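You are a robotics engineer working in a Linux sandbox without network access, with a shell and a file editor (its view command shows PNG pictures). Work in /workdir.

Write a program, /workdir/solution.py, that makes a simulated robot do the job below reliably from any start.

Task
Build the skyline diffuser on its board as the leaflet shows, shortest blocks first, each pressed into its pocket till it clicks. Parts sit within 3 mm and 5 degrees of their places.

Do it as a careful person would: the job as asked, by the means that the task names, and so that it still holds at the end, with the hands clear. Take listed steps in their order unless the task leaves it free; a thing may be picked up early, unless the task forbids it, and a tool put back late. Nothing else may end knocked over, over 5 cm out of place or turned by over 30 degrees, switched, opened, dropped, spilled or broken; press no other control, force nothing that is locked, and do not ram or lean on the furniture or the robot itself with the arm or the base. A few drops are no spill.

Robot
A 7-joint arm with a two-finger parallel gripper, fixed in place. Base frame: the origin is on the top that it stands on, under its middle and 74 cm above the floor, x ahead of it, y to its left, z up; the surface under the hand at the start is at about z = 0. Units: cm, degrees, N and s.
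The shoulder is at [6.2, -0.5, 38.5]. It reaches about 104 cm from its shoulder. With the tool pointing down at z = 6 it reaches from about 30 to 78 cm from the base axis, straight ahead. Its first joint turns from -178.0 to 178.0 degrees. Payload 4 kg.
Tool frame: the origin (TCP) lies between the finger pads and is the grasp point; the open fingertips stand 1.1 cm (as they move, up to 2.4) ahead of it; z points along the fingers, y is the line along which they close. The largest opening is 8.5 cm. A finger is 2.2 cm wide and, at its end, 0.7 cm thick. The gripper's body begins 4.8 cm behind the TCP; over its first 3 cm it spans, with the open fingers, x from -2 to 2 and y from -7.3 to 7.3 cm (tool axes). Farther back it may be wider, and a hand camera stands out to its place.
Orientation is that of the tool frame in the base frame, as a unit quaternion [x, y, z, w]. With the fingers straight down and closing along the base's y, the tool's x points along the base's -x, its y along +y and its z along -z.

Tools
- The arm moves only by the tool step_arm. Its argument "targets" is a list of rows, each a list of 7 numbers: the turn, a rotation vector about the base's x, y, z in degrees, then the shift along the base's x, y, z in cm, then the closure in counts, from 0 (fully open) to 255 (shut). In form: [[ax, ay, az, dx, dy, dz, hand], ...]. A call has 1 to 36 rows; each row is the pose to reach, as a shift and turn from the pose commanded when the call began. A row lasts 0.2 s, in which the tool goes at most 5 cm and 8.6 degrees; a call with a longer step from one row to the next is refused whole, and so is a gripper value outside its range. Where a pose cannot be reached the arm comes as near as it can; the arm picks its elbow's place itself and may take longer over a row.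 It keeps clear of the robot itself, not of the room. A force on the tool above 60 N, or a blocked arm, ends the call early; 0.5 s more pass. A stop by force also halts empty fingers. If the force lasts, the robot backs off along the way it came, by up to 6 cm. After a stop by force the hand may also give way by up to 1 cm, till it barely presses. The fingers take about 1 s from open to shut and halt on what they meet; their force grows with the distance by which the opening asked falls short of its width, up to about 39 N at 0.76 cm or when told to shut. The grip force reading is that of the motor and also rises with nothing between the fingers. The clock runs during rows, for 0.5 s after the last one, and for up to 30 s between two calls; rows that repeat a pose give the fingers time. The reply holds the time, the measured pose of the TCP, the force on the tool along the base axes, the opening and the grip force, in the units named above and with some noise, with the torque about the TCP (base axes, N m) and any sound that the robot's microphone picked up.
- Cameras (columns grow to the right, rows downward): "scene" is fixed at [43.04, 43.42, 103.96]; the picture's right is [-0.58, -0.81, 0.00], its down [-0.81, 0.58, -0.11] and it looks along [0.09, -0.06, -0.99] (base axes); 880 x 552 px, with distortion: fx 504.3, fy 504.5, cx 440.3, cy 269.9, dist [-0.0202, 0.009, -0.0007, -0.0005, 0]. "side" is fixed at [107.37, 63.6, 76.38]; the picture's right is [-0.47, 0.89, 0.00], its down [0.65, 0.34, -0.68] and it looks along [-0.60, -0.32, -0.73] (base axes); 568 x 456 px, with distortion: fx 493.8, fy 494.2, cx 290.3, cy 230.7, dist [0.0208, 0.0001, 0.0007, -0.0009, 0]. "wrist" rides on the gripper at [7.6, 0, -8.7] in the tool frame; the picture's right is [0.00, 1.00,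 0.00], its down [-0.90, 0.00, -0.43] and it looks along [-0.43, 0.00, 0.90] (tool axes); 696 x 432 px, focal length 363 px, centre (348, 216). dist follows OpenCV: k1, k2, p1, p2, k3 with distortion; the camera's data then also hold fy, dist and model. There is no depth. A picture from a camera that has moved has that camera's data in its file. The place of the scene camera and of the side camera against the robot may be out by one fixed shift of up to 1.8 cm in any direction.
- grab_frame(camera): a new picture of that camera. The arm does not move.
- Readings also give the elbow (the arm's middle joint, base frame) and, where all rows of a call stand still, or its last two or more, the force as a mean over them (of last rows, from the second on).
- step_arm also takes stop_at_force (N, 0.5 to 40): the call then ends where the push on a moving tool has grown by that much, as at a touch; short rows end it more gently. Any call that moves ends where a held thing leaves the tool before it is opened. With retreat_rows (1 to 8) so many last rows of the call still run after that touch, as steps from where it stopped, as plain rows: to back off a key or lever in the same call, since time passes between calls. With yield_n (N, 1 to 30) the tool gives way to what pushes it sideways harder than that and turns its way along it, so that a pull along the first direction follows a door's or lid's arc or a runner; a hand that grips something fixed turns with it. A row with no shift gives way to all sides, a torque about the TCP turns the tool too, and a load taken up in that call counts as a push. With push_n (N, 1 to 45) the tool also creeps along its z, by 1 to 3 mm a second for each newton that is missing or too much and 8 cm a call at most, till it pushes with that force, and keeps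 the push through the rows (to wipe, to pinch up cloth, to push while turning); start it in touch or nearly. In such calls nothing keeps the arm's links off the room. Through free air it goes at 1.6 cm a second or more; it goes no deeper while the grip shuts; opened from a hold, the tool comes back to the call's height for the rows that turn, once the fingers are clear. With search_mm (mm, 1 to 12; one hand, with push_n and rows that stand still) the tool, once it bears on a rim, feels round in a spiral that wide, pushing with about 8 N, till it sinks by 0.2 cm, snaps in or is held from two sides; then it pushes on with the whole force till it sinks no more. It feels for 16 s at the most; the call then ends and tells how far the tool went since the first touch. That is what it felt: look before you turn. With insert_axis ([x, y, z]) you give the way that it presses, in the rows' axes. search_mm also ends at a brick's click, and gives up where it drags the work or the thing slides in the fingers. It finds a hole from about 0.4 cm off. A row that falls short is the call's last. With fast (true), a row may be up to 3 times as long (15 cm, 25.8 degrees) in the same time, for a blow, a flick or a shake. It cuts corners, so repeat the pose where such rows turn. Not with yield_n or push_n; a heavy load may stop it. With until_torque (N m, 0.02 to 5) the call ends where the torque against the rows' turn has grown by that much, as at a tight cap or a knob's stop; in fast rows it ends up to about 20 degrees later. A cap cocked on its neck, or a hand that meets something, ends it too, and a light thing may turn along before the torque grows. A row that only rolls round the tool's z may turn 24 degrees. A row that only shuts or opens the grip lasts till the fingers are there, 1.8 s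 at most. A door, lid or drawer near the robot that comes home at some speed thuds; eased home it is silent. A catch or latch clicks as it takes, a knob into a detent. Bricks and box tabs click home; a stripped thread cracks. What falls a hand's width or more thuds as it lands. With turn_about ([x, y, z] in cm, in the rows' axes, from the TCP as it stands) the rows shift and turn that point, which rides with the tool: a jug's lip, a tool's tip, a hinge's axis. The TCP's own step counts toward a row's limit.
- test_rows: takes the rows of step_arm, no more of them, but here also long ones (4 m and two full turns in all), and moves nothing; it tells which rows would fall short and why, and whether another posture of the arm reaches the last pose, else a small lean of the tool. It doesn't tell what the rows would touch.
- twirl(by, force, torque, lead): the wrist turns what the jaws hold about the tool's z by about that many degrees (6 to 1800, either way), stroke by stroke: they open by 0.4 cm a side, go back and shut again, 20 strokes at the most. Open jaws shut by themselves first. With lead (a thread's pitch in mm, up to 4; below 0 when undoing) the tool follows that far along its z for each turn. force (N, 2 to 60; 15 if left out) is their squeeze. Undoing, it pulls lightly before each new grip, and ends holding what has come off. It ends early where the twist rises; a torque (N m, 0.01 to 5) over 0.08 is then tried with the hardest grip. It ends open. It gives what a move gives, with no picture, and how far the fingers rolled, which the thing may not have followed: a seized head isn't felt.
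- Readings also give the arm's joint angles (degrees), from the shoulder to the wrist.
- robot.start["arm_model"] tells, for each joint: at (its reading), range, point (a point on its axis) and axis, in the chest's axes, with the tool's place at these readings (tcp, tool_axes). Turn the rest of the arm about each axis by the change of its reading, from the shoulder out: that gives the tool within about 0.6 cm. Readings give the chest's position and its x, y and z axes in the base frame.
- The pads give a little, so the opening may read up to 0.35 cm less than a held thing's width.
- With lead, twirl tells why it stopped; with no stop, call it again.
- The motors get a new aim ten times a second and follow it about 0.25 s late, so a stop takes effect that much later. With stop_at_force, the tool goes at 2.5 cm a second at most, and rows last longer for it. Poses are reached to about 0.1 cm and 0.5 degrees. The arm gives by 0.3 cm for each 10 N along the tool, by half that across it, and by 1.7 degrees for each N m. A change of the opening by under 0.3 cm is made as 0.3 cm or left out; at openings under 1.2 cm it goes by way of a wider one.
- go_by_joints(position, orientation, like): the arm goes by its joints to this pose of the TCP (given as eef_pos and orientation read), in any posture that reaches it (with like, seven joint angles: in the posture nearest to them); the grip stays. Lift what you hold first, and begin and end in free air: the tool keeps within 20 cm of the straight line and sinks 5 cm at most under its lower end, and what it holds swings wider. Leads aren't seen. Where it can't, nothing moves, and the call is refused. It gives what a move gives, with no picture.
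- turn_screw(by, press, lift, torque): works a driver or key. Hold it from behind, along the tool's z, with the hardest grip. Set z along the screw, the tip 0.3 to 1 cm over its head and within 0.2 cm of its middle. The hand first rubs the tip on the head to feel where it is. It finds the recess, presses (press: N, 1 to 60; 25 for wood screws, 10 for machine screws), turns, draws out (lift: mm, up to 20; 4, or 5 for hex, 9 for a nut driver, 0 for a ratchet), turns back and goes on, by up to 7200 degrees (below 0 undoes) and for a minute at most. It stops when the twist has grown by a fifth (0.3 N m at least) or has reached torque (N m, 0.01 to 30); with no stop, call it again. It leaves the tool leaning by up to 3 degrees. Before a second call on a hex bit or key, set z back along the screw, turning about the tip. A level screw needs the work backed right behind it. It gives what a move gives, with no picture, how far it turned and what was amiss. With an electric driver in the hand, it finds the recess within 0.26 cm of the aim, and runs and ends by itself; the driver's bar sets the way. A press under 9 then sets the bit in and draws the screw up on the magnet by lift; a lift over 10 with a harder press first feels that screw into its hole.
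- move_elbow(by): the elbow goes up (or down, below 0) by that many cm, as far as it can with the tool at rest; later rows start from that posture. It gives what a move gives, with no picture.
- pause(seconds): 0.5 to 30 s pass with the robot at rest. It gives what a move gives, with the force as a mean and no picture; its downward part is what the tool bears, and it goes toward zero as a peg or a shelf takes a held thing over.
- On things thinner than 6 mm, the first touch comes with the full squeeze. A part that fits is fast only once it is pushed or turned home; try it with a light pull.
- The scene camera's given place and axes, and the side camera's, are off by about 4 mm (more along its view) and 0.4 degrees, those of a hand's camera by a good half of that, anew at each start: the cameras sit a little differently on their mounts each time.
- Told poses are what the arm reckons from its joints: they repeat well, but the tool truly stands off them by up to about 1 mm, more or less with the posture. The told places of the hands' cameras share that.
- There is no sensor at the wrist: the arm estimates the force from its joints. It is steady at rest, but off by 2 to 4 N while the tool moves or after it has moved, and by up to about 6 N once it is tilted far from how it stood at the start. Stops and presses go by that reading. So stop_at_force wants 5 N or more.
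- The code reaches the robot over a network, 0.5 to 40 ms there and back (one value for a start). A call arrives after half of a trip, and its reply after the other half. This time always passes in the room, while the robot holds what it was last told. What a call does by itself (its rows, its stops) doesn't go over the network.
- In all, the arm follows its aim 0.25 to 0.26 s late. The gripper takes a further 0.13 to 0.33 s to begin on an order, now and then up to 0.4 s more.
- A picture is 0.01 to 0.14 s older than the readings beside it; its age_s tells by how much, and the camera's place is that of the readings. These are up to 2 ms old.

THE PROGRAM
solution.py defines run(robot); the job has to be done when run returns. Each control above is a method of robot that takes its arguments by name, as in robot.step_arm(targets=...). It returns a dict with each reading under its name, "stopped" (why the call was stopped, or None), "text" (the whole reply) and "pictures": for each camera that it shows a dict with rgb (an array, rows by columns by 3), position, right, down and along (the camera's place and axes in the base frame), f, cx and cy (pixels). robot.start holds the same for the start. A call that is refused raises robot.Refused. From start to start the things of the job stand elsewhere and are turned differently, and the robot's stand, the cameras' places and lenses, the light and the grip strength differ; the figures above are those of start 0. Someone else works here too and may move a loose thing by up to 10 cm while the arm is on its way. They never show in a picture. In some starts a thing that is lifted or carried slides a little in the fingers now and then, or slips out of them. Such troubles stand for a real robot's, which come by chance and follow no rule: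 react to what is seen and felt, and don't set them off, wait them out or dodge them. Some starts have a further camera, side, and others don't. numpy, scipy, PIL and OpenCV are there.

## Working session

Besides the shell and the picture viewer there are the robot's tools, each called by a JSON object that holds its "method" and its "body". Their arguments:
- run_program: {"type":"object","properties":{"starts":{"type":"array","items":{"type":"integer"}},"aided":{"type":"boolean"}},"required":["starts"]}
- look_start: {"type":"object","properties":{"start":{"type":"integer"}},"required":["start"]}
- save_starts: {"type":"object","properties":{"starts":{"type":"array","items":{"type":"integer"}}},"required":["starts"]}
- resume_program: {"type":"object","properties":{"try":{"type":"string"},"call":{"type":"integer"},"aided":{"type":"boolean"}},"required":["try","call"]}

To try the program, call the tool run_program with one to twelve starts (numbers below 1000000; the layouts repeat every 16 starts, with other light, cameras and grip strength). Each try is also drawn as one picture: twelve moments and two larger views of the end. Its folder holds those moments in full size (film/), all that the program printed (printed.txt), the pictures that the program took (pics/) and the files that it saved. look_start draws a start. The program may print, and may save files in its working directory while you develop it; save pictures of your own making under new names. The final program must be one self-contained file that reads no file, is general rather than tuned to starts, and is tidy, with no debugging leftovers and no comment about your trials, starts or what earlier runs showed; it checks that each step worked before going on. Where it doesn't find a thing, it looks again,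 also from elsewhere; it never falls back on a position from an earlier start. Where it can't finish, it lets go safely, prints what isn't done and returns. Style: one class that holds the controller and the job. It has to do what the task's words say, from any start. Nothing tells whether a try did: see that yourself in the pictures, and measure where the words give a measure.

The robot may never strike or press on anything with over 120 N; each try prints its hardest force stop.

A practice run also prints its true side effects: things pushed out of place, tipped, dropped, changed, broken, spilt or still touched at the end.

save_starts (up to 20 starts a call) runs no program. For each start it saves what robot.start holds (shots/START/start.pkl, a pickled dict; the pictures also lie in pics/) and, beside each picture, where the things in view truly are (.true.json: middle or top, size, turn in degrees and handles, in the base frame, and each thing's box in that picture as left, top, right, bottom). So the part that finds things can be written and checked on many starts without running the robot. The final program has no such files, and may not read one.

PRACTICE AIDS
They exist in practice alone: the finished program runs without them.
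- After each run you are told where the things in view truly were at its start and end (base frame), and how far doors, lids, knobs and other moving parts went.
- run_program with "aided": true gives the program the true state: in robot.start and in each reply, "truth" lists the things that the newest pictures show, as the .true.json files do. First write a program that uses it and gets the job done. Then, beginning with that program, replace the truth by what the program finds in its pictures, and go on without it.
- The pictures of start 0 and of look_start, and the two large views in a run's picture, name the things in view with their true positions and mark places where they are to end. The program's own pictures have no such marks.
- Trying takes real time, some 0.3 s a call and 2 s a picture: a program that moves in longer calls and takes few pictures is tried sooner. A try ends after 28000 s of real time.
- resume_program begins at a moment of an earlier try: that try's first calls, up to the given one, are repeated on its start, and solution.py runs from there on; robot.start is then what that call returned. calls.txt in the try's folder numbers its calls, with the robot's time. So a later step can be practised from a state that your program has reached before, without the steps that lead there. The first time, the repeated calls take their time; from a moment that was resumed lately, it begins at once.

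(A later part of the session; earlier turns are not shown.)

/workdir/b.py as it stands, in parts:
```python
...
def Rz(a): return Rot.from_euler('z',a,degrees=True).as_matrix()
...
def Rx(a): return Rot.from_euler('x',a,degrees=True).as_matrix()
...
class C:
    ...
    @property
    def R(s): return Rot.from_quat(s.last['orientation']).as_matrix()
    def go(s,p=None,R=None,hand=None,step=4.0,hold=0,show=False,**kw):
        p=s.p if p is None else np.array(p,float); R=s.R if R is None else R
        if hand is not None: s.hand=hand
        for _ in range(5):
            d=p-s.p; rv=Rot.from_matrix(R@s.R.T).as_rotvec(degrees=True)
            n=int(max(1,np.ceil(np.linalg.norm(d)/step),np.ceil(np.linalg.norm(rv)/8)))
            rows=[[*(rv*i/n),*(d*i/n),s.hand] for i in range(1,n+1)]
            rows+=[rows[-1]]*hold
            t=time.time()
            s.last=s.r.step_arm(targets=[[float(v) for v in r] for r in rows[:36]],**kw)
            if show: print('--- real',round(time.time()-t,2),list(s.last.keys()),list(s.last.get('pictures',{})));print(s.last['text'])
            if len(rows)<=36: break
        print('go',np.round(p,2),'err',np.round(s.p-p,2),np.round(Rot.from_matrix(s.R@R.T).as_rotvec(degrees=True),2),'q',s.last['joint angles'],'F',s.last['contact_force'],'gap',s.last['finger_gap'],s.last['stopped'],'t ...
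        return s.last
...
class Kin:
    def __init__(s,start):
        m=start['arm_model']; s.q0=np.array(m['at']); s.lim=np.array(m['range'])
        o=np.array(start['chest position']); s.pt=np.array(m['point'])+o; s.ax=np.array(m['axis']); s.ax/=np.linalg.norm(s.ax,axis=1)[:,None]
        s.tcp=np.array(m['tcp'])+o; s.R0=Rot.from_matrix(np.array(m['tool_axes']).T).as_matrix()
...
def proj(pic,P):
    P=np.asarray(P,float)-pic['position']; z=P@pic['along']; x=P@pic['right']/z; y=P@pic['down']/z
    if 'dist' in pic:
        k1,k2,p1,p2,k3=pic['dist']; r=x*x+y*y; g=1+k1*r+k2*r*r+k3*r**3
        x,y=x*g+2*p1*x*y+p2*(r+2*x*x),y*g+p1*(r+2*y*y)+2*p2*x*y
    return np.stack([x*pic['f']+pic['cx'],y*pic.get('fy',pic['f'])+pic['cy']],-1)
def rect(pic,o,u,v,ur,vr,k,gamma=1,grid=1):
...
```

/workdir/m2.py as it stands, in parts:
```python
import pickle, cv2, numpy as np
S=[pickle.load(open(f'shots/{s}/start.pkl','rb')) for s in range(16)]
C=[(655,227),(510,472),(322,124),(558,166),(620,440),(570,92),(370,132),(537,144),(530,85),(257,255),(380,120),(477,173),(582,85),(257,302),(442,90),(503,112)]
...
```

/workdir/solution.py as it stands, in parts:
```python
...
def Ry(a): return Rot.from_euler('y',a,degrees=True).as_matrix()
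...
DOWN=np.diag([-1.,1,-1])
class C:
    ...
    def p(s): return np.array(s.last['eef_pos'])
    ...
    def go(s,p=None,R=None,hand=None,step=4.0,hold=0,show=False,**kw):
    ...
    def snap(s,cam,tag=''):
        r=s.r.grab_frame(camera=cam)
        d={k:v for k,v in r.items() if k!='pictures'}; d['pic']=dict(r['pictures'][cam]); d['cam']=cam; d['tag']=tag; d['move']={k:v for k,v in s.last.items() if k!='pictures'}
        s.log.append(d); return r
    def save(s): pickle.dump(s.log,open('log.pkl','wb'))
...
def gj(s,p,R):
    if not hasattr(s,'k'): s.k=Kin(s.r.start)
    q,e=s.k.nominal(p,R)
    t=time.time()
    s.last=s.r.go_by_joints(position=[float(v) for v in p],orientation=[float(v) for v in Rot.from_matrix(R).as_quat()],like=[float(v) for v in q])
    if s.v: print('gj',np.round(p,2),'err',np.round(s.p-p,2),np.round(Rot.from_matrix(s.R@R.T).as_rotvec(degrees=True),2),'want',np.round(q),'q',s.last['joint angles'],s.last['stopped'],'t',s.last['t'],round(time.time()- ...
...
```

View /workdir/v/a.png

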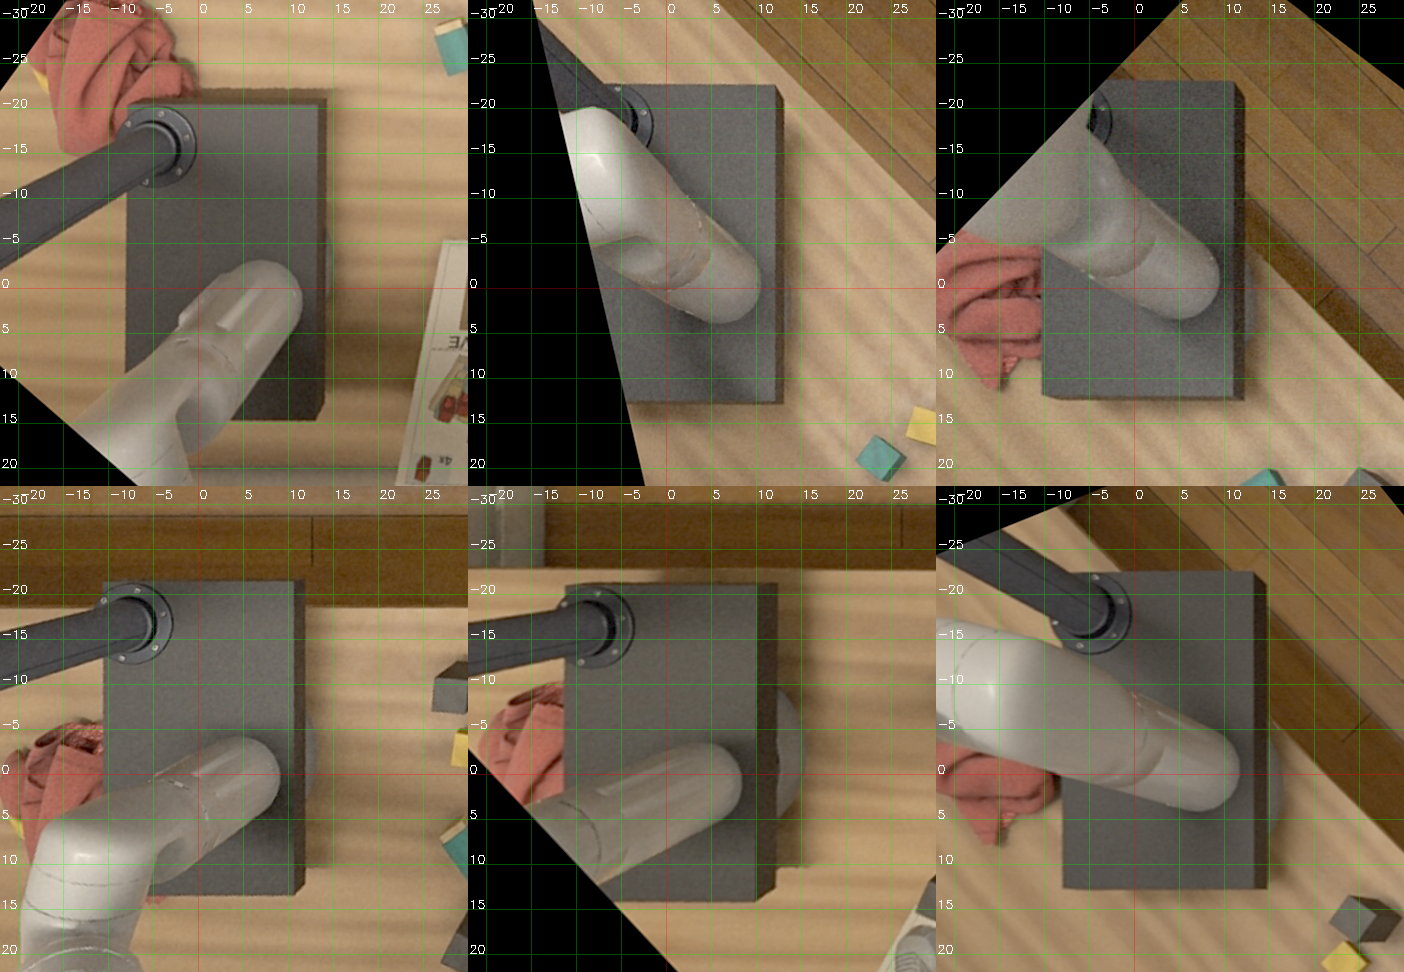

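```bash
cd /workdir; cat > t.py <<'E'
from b import *
import json
np.set_printoptions(suppress=True,precision=2,linewidth=170)
def samp(pic,P):
    uv=proj(pic,P); h,w=pic['rgb'].shape[:2]
    if not(3<uv[0]<w-3 and 3<uv[1]<h-3): return None
    return pic['rgb'][int(uv[1])-1:int(uv[1])+2,int(uv[0])-1:int(uv[0])+2].reshape(-1,3).mean(0)
for s in (0,2,12,13,14):
    L=pickle.load(open(f'runs/006_start{s}/log.pkl','rb'))
    T=json.load(open(f'shots/{s}/pics/000_scene.true.json'))['things']; b=T[0]; B=Rz(b['yaw']); b0=np.array([*b['centre'][:2],4.4])
    for i in (1,4):
        pic=L[i]['pic']; w=np.median([x for x in [samp(pic,b0+B@[u,v,0]) for u,v in((2,2.8),(8.7,0),(-8.7,0),(0,9.5),(8.5,-9),(-8.5,-9))] if x is not None],0)
        o=f'{s} {i} wood {w.round()} '
        for col in ('yellow','teal','red','black'):
            v=[samp(pic,np.array([*t['centre'][:2],t['foot_top_z'][1]])) for t in T if col in t['name']]; v=[x for x in v if x is not None]
            if v: o+=f' {col[0]} {np.median(v,0)/w}'
        print(o, 'mean',pic['rgb'].mean().round())
L=pickle.load(open(f'runs/006_start13/log.pkl','rb'));W=[d['pic']['rgb'][:,:,::-1] for d in L]
cv2.imwrite('v/a.png',np.vstack([np.hstack(W[i*2:i*2+2]) for i in range(3)]))
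E
python3 t.py
```

```text
0 1 wood [211. 157. 101.]  y [1.1  1.07 0.58] t [0.35 0.86 1.14] r [0.92 0.54 0.59] b [0.38 0.42 0.57] mean 95.0
0 4 wood [187. 141.  92.]  y [1.2  1.14 0.53] t [0.21 0.38 0.46] r [1.02 0.55 0.59] b [0.42 0.47 0.6 ] mean 96.0
2 1 wood [171. 133.  87.]  y [0.55 0.5  0.19] t [0.37 0.74 1.01] r [0.87 0.49 0.56] b [0.12 0.13 0.14] mean 76.0
2 4 wood [143. 108.  70.]  y [0.46 0.43 0.23] t [0.29 0.73 0.97] r [0.97 0.51 0.55] b [0.27 0.31 0.41] mean 75.0
12 1 wood [176. 136.  85.]  y [1.09 1.05 0.55] t [0.29 0.73 0.97] r [0.84 0.49 0.57] b [0.35 0.39 0.52] mean 77.0
12 4 wood [184. 143.  88.]  y [0.83 0.84 0.62] t [0.27 0.71 0.96] r [0.88 0.47 0.51] b [0.21 0.23 0.29] mean 87.0
13 1 wood [153. 117.  74.]  y [1.11 1.09 0.54] t [0.3  0.74 1.01] r [0.86 0.5  0.57] b [0.35 0.41 0.55] mean 70.0
13 4 wood [134. 101.  63.]  y [1.3  1.28 0.59] t [0.22 0.44 0.58] r [0.97 0.51 0.55] b [0.18 0.2  0.23] mean 65.0
14 1 wood [158. 121.  76.]  y [1.1  1.06 0.54] t [0.18 0.4  0.52] r [0.88 0.52 0.61] b [0.35 0.4  0.53] mean 68.0
14 4 wood [147. 111.  70.]  y [1.01 0.96 0.41] t [0.24 0.62 0.83] r [0.87 0.45 0.48] b [0.18 0.19 0.22] mean 66.0
```

View /workdir/v/a.png

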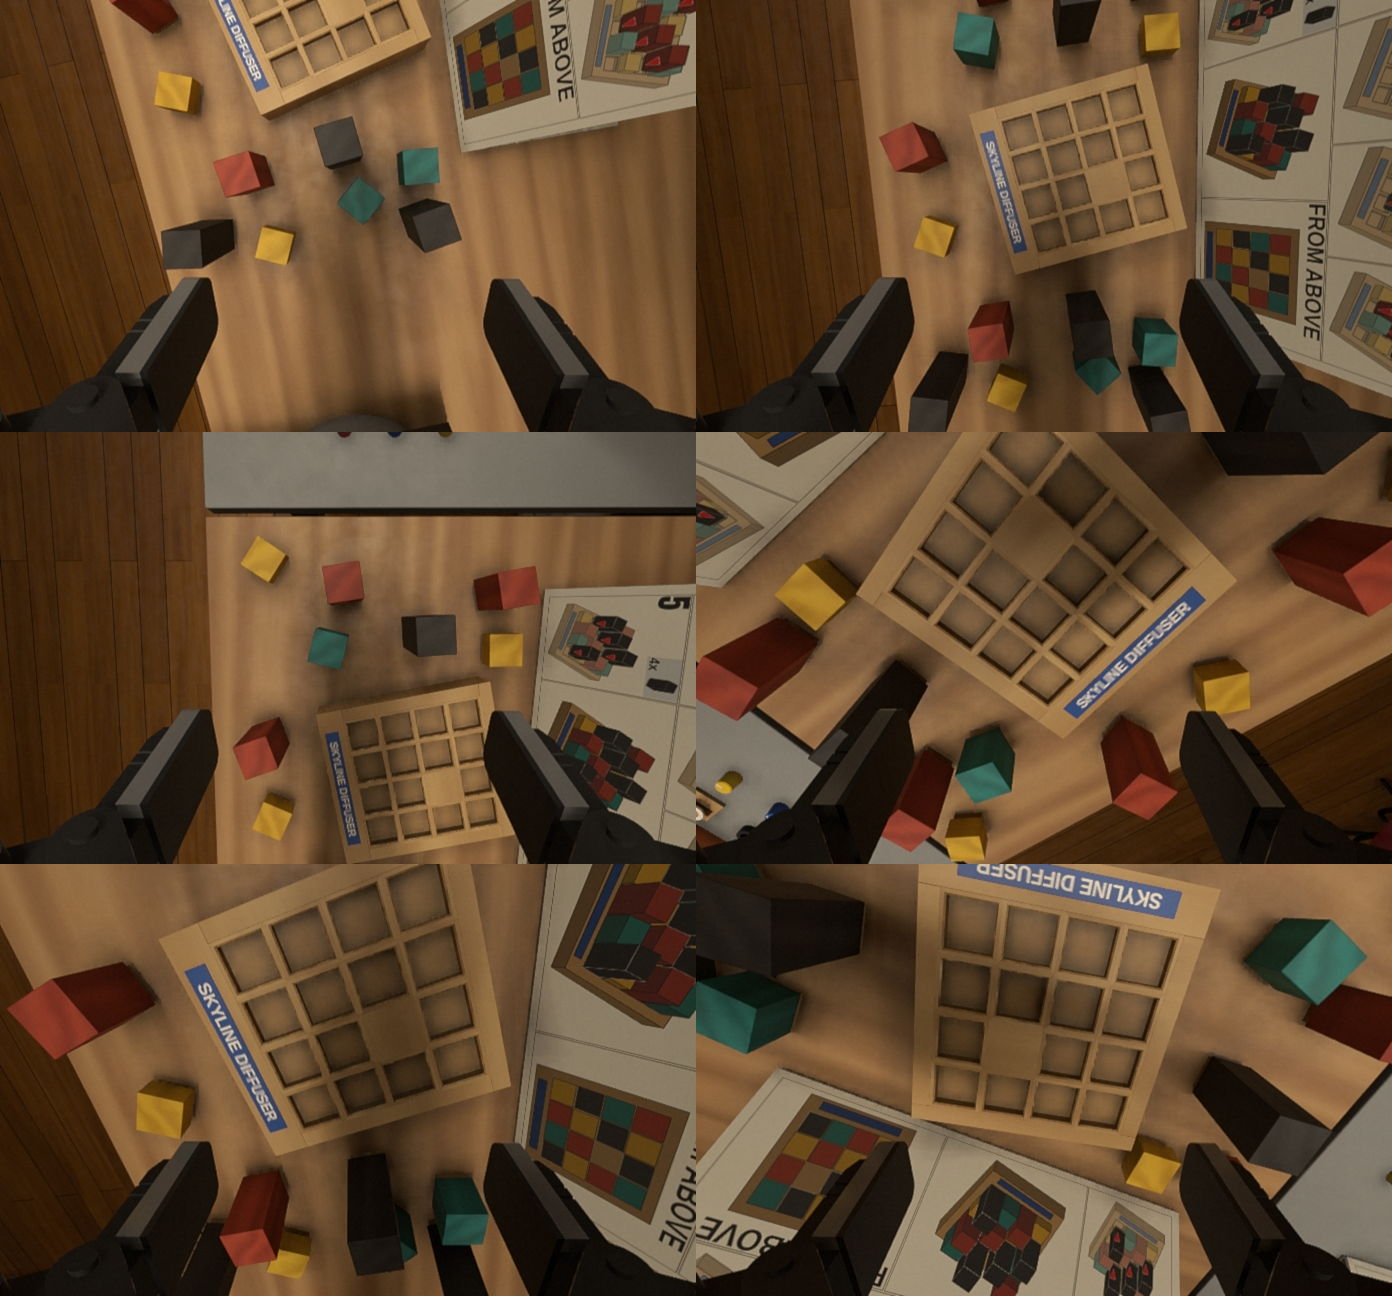

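```bash
cd /workdir; cat > t.py <<'E'
from b import *
import json, itertools
np.set_printoptions(suppress=True,precision=2,linewidth=170)
for s in range(16):
    st=pickle.load(open(f'shots/{s}/start.pkl','rb')); w=st['pictures']['wrist']; R=Rot.from_quat(st['orientation']).as_matrix()
    print(s,w['rgb'].shape,w['f'],R.T@(w['position']-np.array(st['eef_pos'])),R.T@w['along'],'dist' in w,end=' | ' if s%2==0 else '\n')
A=np.full((700,1500,3),255,np.uint8)
COL={'yellow':(0,200,230),'teal':(150,160,0),'red':(0,0,255),'black':(0,0,0),'board':(200,0,200),'rest':(170,170,170)}
rng=np.random.default_rng(0)
for s in (0,2,12,13,14):
    L=pickle.load(open(f'runs/006_start{s}/log.pkl','rb'))
    T=json.load(open(f'shots/{s}/pics/000_scene.true.json'))['things']; b=T[0]; B=Rz(b['yaw']); b0=np.array([*b['centre'][:2],4.4])
    for d in L:
        pic=d['pic']; im=cv2.GaussianBlur(pic['rgb'].astype(np.float32),(0,0),1); lab=np.zeros(im.shape[:2],np.uint8)
        order=sorted(range(len(T)),key=lambda i:-np.linalg.norm(np.array(T[i]['centre'])-pic['position']) if i else -999)
        for i in order:
            t=T[i]; C=np.array(list(itertools.product((-.5,.5),repeat=3)))*t['size']
            if i: C[::2,2]+=1.1
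            if t['tilt']>45: continue
            P=C@Rz(t['yaw']).T+t['centre']
            if ((P-pic['position'])@pic['along']).min()<3: continue
            cv2.fillConvexPoly(lab,cv2.convexHull(proj(pic,P).astype(np.int32)),i+1)
        lab[260:]=255
        w=np.median(im[lab==1],0)
        for i,t in [(-1,{'name':'rest'})]+list(enumerate(T)):
            m=cv2.erode((lab==i+1).astype(np.uint8),np.ones((9,9)) if i>=0 else np.ones((25,25)))>0
            if m.sum()==0: continue
            v=(im[m][rng.integers(0,m.sum(),60 if i>0 else 300)]+2)/(w+2); c=[COL[k] for k in COL if k in t['name']][0]
            for r,g,bb in v:
                cv2.circle(A,(int(450+np.log(r/g)*280),int(250-np.log(bb/g)*280)),1,c,-1)
                cv2.circle(A,(int(1200+np.log(bb/g)*280),int(100-np.log(max(r,g))*190)),1,c,-1)
for x in np.arange(-1.5,1.01,.5):
    cv2.line(A,(int(450+x*280),0),(int(450+x*280),700),(0,200,0)); cv2.line(A,(0,int(250-x*280)),(750,int(250-x*280)),(0,200,0)); cv2.line(A,(int(1200+x*280),0),(int(1200+x*280),700),(0,200,0))
    cv2.putText(A,str(x),(int(450+x*280),15),0,.5,(0,0,0));cv2.putText(A,str(x),(0,int(250-x*280)),0,.5,(0,0,0));cv2.putText(A,str(x),(int(1200+x*280),15),0,.5,(0,0,0))
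for x in np.arange(-3,.1,.5): cv2.line(A,(780,int(100-x*190)),(1500,int(100-x*190)),(0,200,0));cv2.putText(A,str(x),(780,int(100-x*190)),0,.5,(0,0,0))
cv2.imwrite('v/a.png',A)
E
python3 t.py
```

```text
0 (432, 696, 3) 362.8 [ 7.5  -0.11 -8.66] [-0.43  0.    0.9 ] False | 1 (432, 696, 3) 362.8 [ 7.46 -0.03 -8.64] [-0.43  0.    0.9 ] False
2 (432, 696, 3) 362.8 [ 7.54  0.14 -8.66] [-0.43  0.    0.9 ] False | 3 (432, 696, 3) 362.8 [ 7.53  0.09 -8.69] [-0.43  0.    0.9 ] False
4 (432, 696, 3) 362.8 [ 7.55 -0.11 -8.67] [-0.43  0.    0.9 ] False | 5 (432, 696, 3) 362.8 [ 7.5   0.13 -8.69] [-0.43 -0.    0.9 ] False
6 (432, 696, 3) 362.8 [ 7.6   0.08 -8.66] [-0.43 -0.    0.9 ] False | 7 (432, 696, 3) 362.8 [ 7.64 -0.05 -8.67] [-0.43 -0.    0.9 ] False
8 (432, 696, 3) 362.8 [ 7.51 -0.1  -8.65] [-0.43 -0.    0.9 ] False | 9 (432, 696, 3) 362.8 [ 7.5   0.09 -8.67] [-0.43  0.    0.9 ] False
10 (432, 696, 3) 362.8 [ 7.67  0.06 -8.65] [-0.43 -0.    0.9 ] False | 11 (432, 696, 3) 362.8 [ 7.45 -0.04 -8.64] [-0.43  0.    0.9 ] False
12 (432, 696, 3) 362.8 [ 7.65 -0.07 -8.7 ] [-0.43 -0.    0.9 ] False | 13 (432, 696, 3) 362.8 [ 7.56 -0.1  -8.66] [-0.43  0.    0.9 ] False
14 (432, 696, 3) 362.8 [ 7.53  0.11 -8.67] [-0.43  0.    0.9 ] False | 15 (432, 696, 3) 362.8 [ 7.71  0.06 -8.67] [-0.43 -0.    0.9 ] False
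numpy/_core/fromnumeric.py:3860: RuntimeWarning: Mean of empty slice.
  return _methods._mean(a, axis=axis, dtype=dtype,
numpy/_core/_methods.py:136: RuntimeWarning: invalid value encountered in divide
  ret = um.true_divide(
Traceback (most recent call last):
  File "/workdir/t.py", line 30, in <module>
    cv2.circle(A,(int(450+np.log(r/g)*280),int(250-np.log(bb/g)*280)),1,c,-1)
                  ~~~^^^^^^^^^^^^^^^^^^^^^
ValueError: cannot convert float NaN to integer
```

View /workdir/v/a.png

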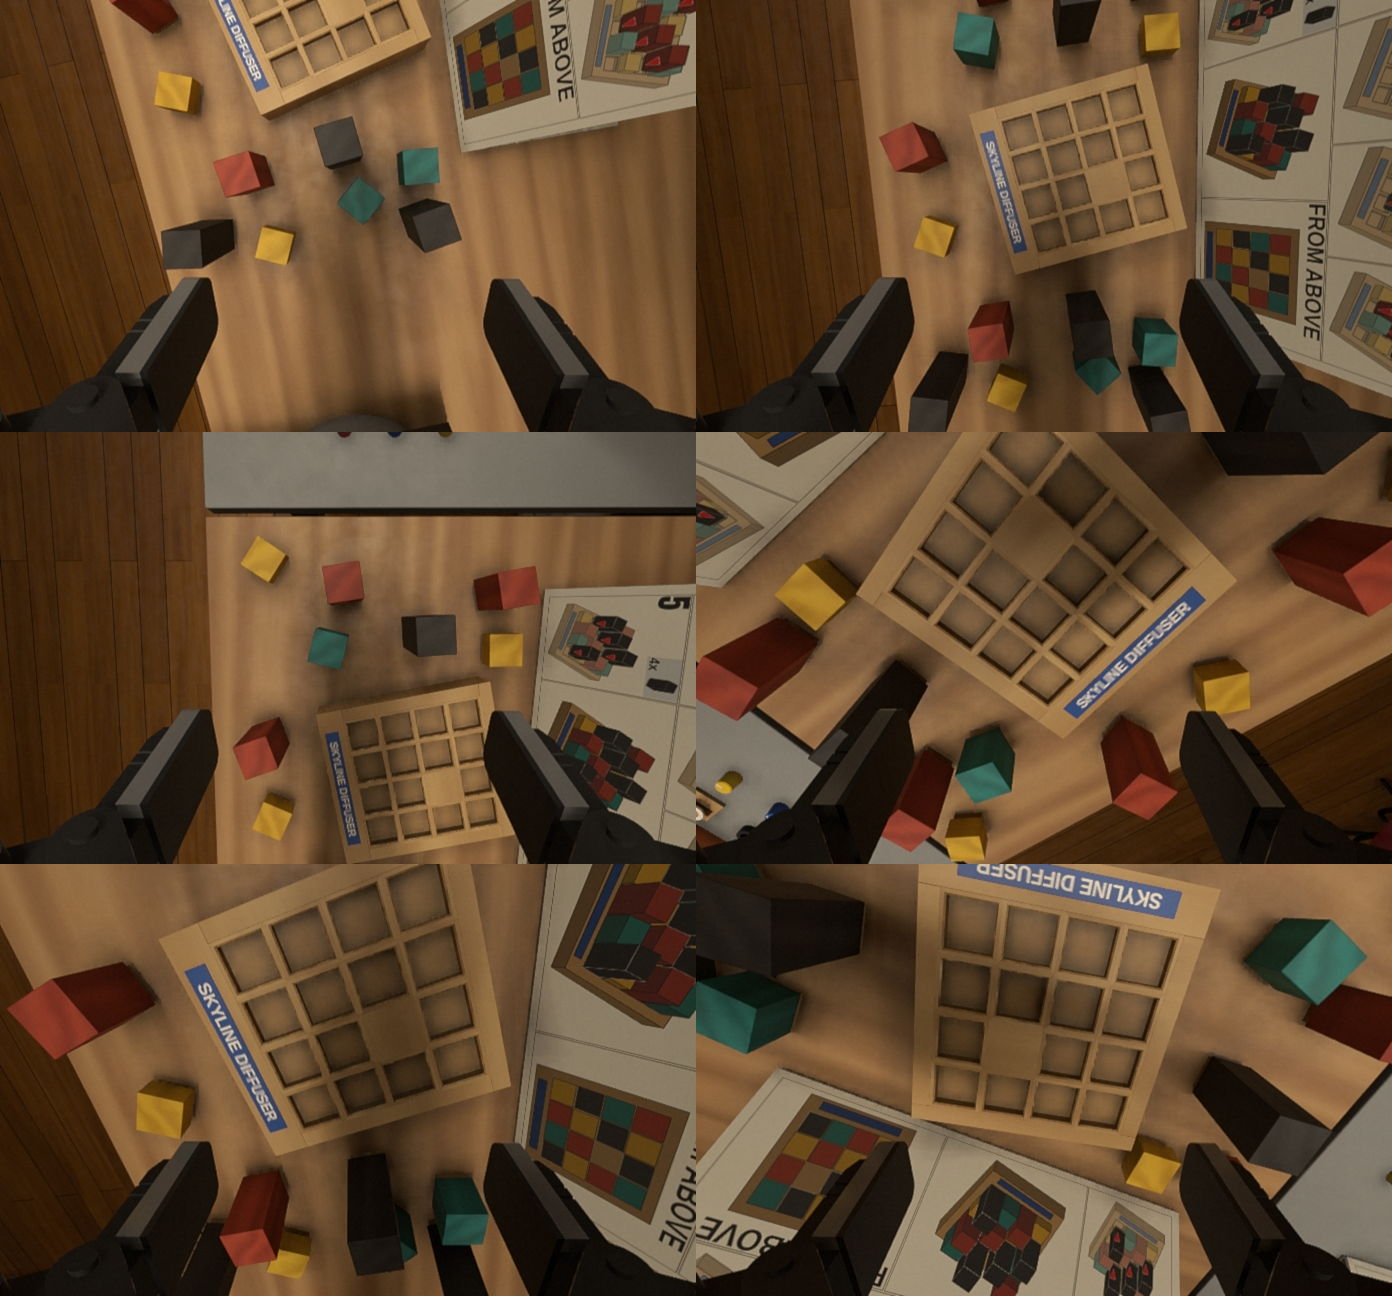

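```bash
cd /workdir; sed -i 's/        w=np.median(im\[lab==1\],0)/        if (lab==1).sum()<500: continue\n        w=np.median(im[lab==1],0)/; s/^for s in range(16):/for s in []:/' t.py; python3 t.py
```

```text
(no output)
```

View /workdir/v/a.png

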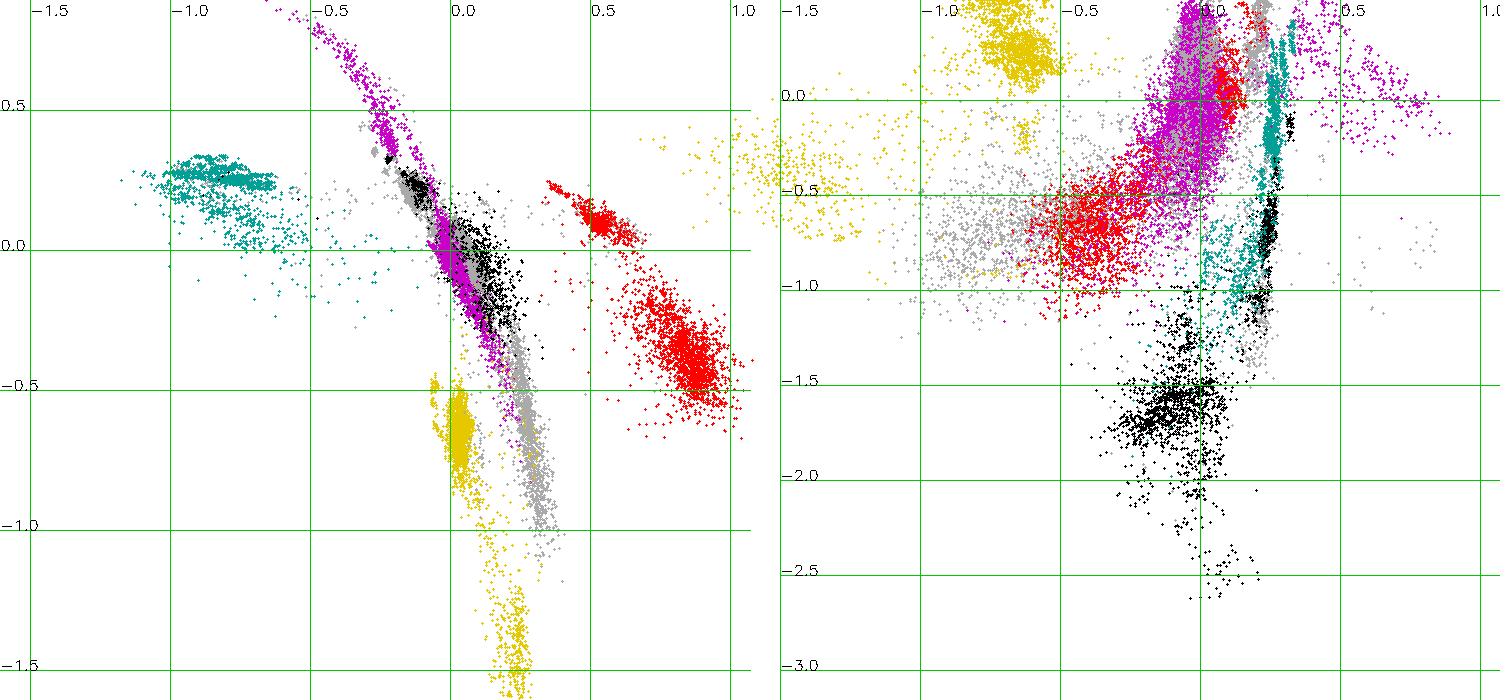

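```bash
cd /workdir; cat base.txt > solution.py; cat >> solution.py <<'E'
def run(robot):
    c=C(robot)
    c.go(c.p+[0,0,8])
    B=Rz(-174); b0=np.array([55.15,21.6,0])
    def pocket(r,k): return b0+B@[-6+4*k,6.8-4*r,0]
    def line(tag,r): print(tag,r['t'],r['eef_pos'],r['contact_force'],r['finger_gap'],r['stopped'],{k:v for k,v in r.items() if k not in ('stopped','text','t','eef_pos','orientation','contact_force','ft_torque','finger_gap','grasp_force','joint angles','elbow','chest position','chest axes','truth','pictures','mean force',"joints allow a turn about the tool's z of")})
    def truth(p,tag):
        r=c.snap('wrist',tag)
        for t in r['truth']:
            if np.hypot(*(np.array(t['centre'])[:2]-p[:2]))<2 or 'board' in t['name']: print('   ',t['name'],t['centre'],t['yaw'],t['tilt'],t['foot_top_z'])
    def T(R,p): M=np.eye(4); M[:3,:3]=R; M[:3,3]=p; return M
    def grasp(h,th):
        R=Ry(th)@DOWN; s=np.sin(np.radians(th)); tip=np.array([-1.0*s,0,h-(2.1-1.1*abs(s))]); return T(R,tip-2.29*R[:,2])
    jobs=[(T(Rz(198),[50.4,42.1,0]),3.5,0,(2,1),(0.3,0),0,0),
          (T(Rz(165),[80.7,38.2,0]),3.5,35,(0,1),(0,0.15),0,0),
          (T(Rz(110+90)@Ry(-90),np.array([26.2,26.9,1.9])+Rz(200)@[3,0,0]),6,45,(3,2),(0,0),0,90),
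          (T(Rz(167),[32.6,39.6,0]),11,0,(3,3),(0.15,0.15),2,0)]
    for M,h,th,cell,off,dy,py in jobs:
        G=grasp(h,th); W=M@G; p,R=W[:3,3],W[:3,:3]
        c.gj(p+[0,0,20],R); c.go(p+[0,0,6],R,hand=95,hold=2); truth(p,'pre')
        c.go(p,R,hold=1,step=2); line('grip',c.go(hand=255,hold=4))
        c.go(p+[0,0,20],R); c.snap('wrist','held')
        P=pocket(*cell)+B@[*off,3.3]; W=T(B@Rz(dy+py),P)@G; p,R=W[:3,3],W[:3,:3]
        c.gj(p+[0,0,18],R); c.go(p+[0,0,2],R,hold=2); c.go(p+[0,0,2],R,hold=2); truth(P,'over'); print('aim',p)
        line('down',c.go(p+[0,0,-0.3],R,step=0.4,stop_at_force=7))
        c.last=robot.step_arm(targets=[[0,0,0,0,0,0,255]]*15,push_n=35,search_mm=3,insert_axis=[0,0,-1]); line('search',c.last)
        truth(P,'ins')
        c.last=robot.step_arm(targets=[[0,0,0,0,0,0,255]]*2); line('stay',c.last)
        c.last=robot.step_arm(targets=[[0,0,0,0,0,0,110]]); line('open',c.last); c.hand=110
        c.go(p+[0,0,18],R); truth(P,'after'); print(c.p-p)
    c.save()
E
```

```text
(no output)
```

{"method": "run_program", "body": {"starts": [0], "aided": true}}

```text
start 0: the program ran to its end; ended at 155 s after 73 calls; force stops 1, the hardest at 81 N; side effects: none; picture: runs/007_start0/film.png
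truly, at the start (base frame, cm): diffuser board middle [55.2, 21.6, 2.2], turned -174.0 degrees; yellow block middle [50.4, 42.1, 1.8], turned 108.0 degrees; yellow block middle [80.7, 38.2, 1.8], turned 165.0 degrees; yellow block middle [43.3, 40.9, 1.8], turned -149.0 degrees; yellow block middle [71.1, 13.5, 1.8], turned -154.0 degrees; teal block middle [70.4, 32.5, 1.9], turned 73.0 degrees; teal block middle [26.2, 26.9, 1.9], turned 110.0 degrees; teal block middle [41.3, 10.8, 3.0], turned 177.0 degrees; red block middle [60.7, 42.2, 4.3], turned -139.0 degrees; red block middle [78.0, 21.3, 4.3], turned -162.0 degrees; red block middle [39.5, 31.8, 4.3], turned -172.0 degrees; red block middle [73.9, 2.0, 4.3], turned 167.0 degrees; black block middle [32.6, 39.6, 5.5], turned 167.0 degrees; black block middle [77.0, 29.0, 5.5], turned -166.0 degrees; black block middle [37.6, 23.4, 5.5], turned -173.0 degrees; black block middle [33.4, 12.7, 5.5], turned 175.0 degrees
truly, at the end (base frame, cm): diffuser board middle [56.3, 21.4, 2.2], turned -171.0 degrees; yellow block middle [58.1, 22.9, 5.2], turned 99.0 degrees; yellow block middle [59.3, 15.0, 5.1], turned -171.0 degrees; yellow block middle [43.3, 40.9, 1.8], turned -149.0 degrees; yellow block middle [71.1, 13.5, 1.8], turned -154.0 degrees; teal block middle [70.4, 32.5, 1.9], turned 73.0 degrees; teal block middle [26.2, 26.9, 1.9], turned 110.0 degrees; teal block middle [41.3, 10.8, 3.0], turned 177.0 degrees; red block middle [60.7, 42.2, 4.3], turned -139.0 degrees; red block middle [78.0, 21.3, 4.3], turned -162.0 degrees; red block middle [39.4, 31.9, 4.3], turned -174.0 degrees; red block middle [73.9, 2.0, 4.3], turned 167.0 degrees; black block middle [55.5, 26.3, 6.2], turned -84.0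 degrees; black block middle [77.0, 29.0, 5.5], turned -166.0 degrees; black block middle [37.7, 23.4, 5.5], turned -173.0 degrees; black block middle [33.4, 12.7, 5.5], turned 175.0 degrees
93, 14.97, 7.15] [-3.2, 0.2, 0.2] 3.8 None {}
open 58.6 [56.98, 15.05, 7.13] [-1.9, 0.8, -1.4] 4.88 None {}
    diffuser board [55.1, 21.6, 2.2] -174.0 0 [0.0, 4.4]
    yellow block [57.7, 15.0, 5.1] -174.0 0 [3.3, 6.8]
[-5.96563317e-02  1.02122781e-02  1.79832077e+01]
    diffuser board [55.1, 21.6, 2.2] -174.0 0 [0.0, 4.4]
grip 71.9 [29.78, 28.51, 7.58] [1.5, 0.2, 0.2] 0.0 None {'stops so far': '1, the hardest at 81 N'}
    diffuser board [55.1, 21.6, 2.2] -174.0 0 [0.0, 4.4]
aim [52.71275569 25.65528613  9.59709199]
down 85.6 [52.72, 25.65, 9.33] [-1.9, 1.4, 0.6] 0.0 None {'stops so far': '1, the hardest at 81 N'}
search 104.5 [52.66, 25.51, 6.12] [3.3, 3.5, 8.8] 0.0 None {'the tool went since the first touch': [-0.04, -0.24, -0.03], 'stops so far': '1, the hardest at 81 N'}
    diffuser board [55.1, 21.6, 2.2] -174.0 0 [0.0, 4.4]
stay 105.4 [52.66, 25.5, 6.12] [3.5, 3.4, 8.6] 0.0 None {'stops so far': '1, the hardest at 81 N'}
open 107.4 [52.09, 25.57, 6.23] [-7.6, -2.0, 4.0] 4.72 None {'heard': 'pop', 'stops so far': '1, the hardest at 81 N'}
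    diffuser board [56.3, 21.4, 2.2] -171.0 0 [0.0, 4.4]
[ 0.32724431 -0.39528613 17.45290801]
    diffuser board [56.3, 21.4, 2.2] -171.0 0 [0.0, 4.4]
    black block [32.6, 39.6, 5.5] 167.0 0 [0.0, 11.0]
grip 124.8 [32.6, 39.63, 11.26] [0.6, 1.0, 0.6] 3.8 None {'stops so far': '1, the hardest at 81 N'}
    diffuser board [56.3, 21.4, 2.2] -171.0 0 [0.0, 4.4]
    black block [48.6, 26.0, 10.8] -172.0 0 [5.3, 16.3]
aim [48.5058216  25.97948552 14.49      ]
down 133.8 [48.61, 25.92, 15.56] [-1.5, 0.5, 0.4] 3.8 stopped in row 5: the force on the tool changed by as much as was asked; the commanded pose now lies on the row's line, as far along as the tool got {'stops so far': '1, the hardest at 81 N', 'stopped in row 5': "the force on the tool changed by as much as was asked; the commanded pose now lies on the row's line, as far along as the tool got"}
search 151.0 [48.77, 25.58, 15.57] [0.5, 1.5, 5.7] 3.8 None {'the tool went since the first touch': [0.14, -0.38, 0.01], 'stops so far': '1, the hardest at 81 N'}
    diffuser board [56.3, 21.4, 2.2] -171.0 0 [0.0, 4.4]
    black block [48.9, 25.6, 9.8] -173.0 1 [4.3, 15.4]
stay 151.9 [48.76, 25.58, 15.57] [0.5, 1.3, 5.7] 3.8 None {'stops so far': '1, the hardest at 81 N'}
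open 153.4 [48.74, 25.56, 15.55] [-0.7, 0.8, -0.2] 4.88 None {'stops so far': '1, the hardest at 81 N'}
    diffuser board [56.3, 21.4, 2.2] -171.0 0 [0.0, 4.4]
[-0.2658216  -0.15948552 17.63      ]
```

```bash
cd /workdir; cat $(ls -d runs/* | tail -1)/printed.txt | head -36
```

```text
    diffuser board [55.2, 21.6, 2.2] -174.0 0 [0.0, 4.4]
    yellow block [50.4, 42.1, 1.8] 108.0 0 [0.0, 3.5]
grip 13.0 [50.4, 42.12, 3.71] [1.2, 0.5, -0.2] 3.8 None {}
    diffuser board [55.2, 21.6, 2.2] -174.0 0 [0.0, 4.4]
    yellow block [56.7, 23.0, 7.0] 96.0 1 [5.2, 8.8]
aim [56.71525307 22.97112466  6.99      ]
down 20.6 [56.74, 23.03, 8.01] [0.6, -0.3, 0.9] 3.8 stopped in row 5: the force on the tool changed by as much as was asked; the commanded pose now lies on the row's line, as far along as the tool got {'stopped in row 5': "the force on the tool changed by as much as was asked; the commanded pose now lies on the row's line, as far along as the tool got"}
search 26.5 [57.06, 23.04, 6.99] [1.3, 1.2, 1.6] 3.8 stopped in row 15: it sank and bears again, or is held from two sides; the commanded pose is now the measured one {'the tool went since the first touch': [0.31, 0.01, -1.02], 'heard': 'snap', 'stopped in row 15': 'it sank and bears again, or is held from two sides; the commanded pose is now the measured one'}
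    diffuser board [55.1, 21.6, 2.2] -174.0 0 [0.0, 4.4]
    yellow block [57.0, 23.0, 5.1] 96.0 0 [3.3, 6.8]
stay 27.4 [57.06, 23.04, 6.99] [0.8, 1.3, 0.8] 3.8 None {}
open 28.6 [57.07, 23.04, 6.99] [1.9, 1.6, 0.6] 4.88 None {}
    diffuser board [55.1, 21.6, 2.2] -174.0 0 [0.0, 4.4]
    yellow block [57.0, 23.0, 5.1] 96.0 0 [3.3, 6.8]
[6.47469338e-02 8.87533800e-03 1.80800000e+01]
    diffuser board [55.1, 21.6, 2.2] -174.0 0 [0.0, 4.4]
    yellow block [80.7, 38.2, 1.8] 165.0 0 [0.0, 3.5]
grip 38.7 [79.99, 38.45, 3.91] [-2.6, 0.2, 0.6] 3.8 None {}
    diffuser board [55.1, 21.6, 2.2] -174.0 0 [0.0, 4.4]
    yellow block [58.0, 14.8, 7.0] -174.0 0 [5.2, 8.8]
aim [57.12965633 14.81978772  7.20679226]
down 51.5 [57.09, 14.93, 8.04] [-0.3, 2.5, 1.7] 3.8 stopped in row 6: the force on the tool changed by as much as was asked; the commanded pose now lies on the row's line, as far along as the tool got {'stopped in row 6': "the force on the tool changed by as much as was asked; the commanded pose now lies on the row's line, as far along as the tool got"}
search 56.5 [56.93, 14.97, 7.15] [-3.0, 2.1, 0.4] 3.8 stopped in row 15: it sank and bears again, or is held from two sides; the commanded pose is now the measured one {'the tool went since the first touch': [-0.17, 0.01, -0.87], 'heard': 'snap', 'stopped in row 15': 'it sank and bears again, or is held from two sides; the commanded pose is now the measured one'}
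    diffuser board [55.1, 21.6, 2.2] -174.0 0 [0.0, 4.4]
    yellow block [57.7, 15.0, 5.1] -174.0 0 [3.3, 6.8]
stay 57.5 [56.93, 14.97, 7.15] [-3.2, 0.2, 0.2] 3.8 None {}
open 58.6 [56.98, 15.05, 7.13] [-1.9, 0.8, -1.4] 4.88 None {}
    diffuser board [55.1, 21.6, 2.2] -174.0 0 [0.0, 4.4]
    yellow block [57.7, 15.0, 5.1] -174.0 0 [3.3, 6.8]
[-5.96563317e-02  1.02122781e-02  1.79832077e+01]
    diffuser board [55.1, 21.6, 2.2] -174.0 0 [0.0, 4.4]
grip 71.9 [29.78, 28.51, 7.58] [1.5, 0.2, 0.2] 0.0 None {'stops so far': '1, the hardest at 81 N'}
    diffuser board [55.1, 21.6, 2.2] -174.0 0 [0.0, 4.4]
aim [52.71275569 25.65528613  9.59709199]
down 85.6 [52.72, 25.65, 9.33] [-1.9, 1.4, 0.6] 0.0 None {'stops so far': '1, the hardest at 81 N'}
search 104.5 [52.66, 25.51, 6.12] [3.3, 3.5, 8.8] 0.0 None {'the tool went since the first touch': [-0.04, -0.24, -0.03], 'stops so far': '1, the hardest at 81 N'}
```

```bash
cd /workdir; cat > t.py <<'E'
from b import *
from scipy.optimize import least_squares
np.set_printoptions(suppress=True,precision=2,linewidth=170)
st=pickle.load(open('shots/0/start.pkl','rb')); A=st['pictures']['scene']; S=st['pictures']['side']
def pts(x):
    R=Rz(x[2])@Rx(x[5]); o=np.array([x[0],x[1],0]); return [o+R@[a*x[3]/2,b*x[4],0] for a,b in((-1,0),(1,0),(1,1),(-1,1))]
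def res(x):
    P=pts(x); a=x[6:9]; s=x[9:12]
    r=[proj(A,P[0]+a)-(536.7,112.7),proj(A,P[1]+a)-(654,275.3),proj(A,P[2]+a)-(800.3,205.7),proj(S,P[0]+s)-(108.3,248.7),proj(S,P[2]+s)-(159.3,20),proj(S,P[3]+s)-(-0.5,115)]
    B=Rz(-174); b=lambda u,v: np.array([55.15,21.6,4.4])+B@[u,v,0]
    r+=[proj(A,b(-9.4,10.2)+a)-(330+511/3,409/3),proj(A,b(9.4,-10.2)+a)-(330+473/3,817/3),proj(A,b(-9.4,-10.2)+a)-(330+286/3,608/3),proj(S,b(-9.4,10.2)+s)-(449/3,757/3),proj(S,b(9.4,-10.2)+s)-(862/3,644/3),proj(S,b(9.4,10.2)+s)-(597/3,569/3),a,s]
    return np.concatenate(r)
f=least_squares(res,[45,0,195,40,30,55,0,0,0,0,0,0]); print(f.x,np.abs(f.fun).max()); x=f.x
L=pickle.load(open('runs/006_start0/log.pkl','rb'))
R=Rz(x[2])@Rx(x[5]); o=np.array([x[0],x[1],0])
T=[rect(L[i]['pic'],o,R[:,0],-R[:,1],(-23,23),(-32,3),17,.8,2) for i in (0,1)]
cv2.imwrite('v/a.png',np.hstack(T))
E
python3 t.py
```

```text
[ 45.25   1.98 178.24  42.13  30.51  60.7    1.33  -1.17   0.37   0.48  -0.52   0.88] 1.325050547287599
```

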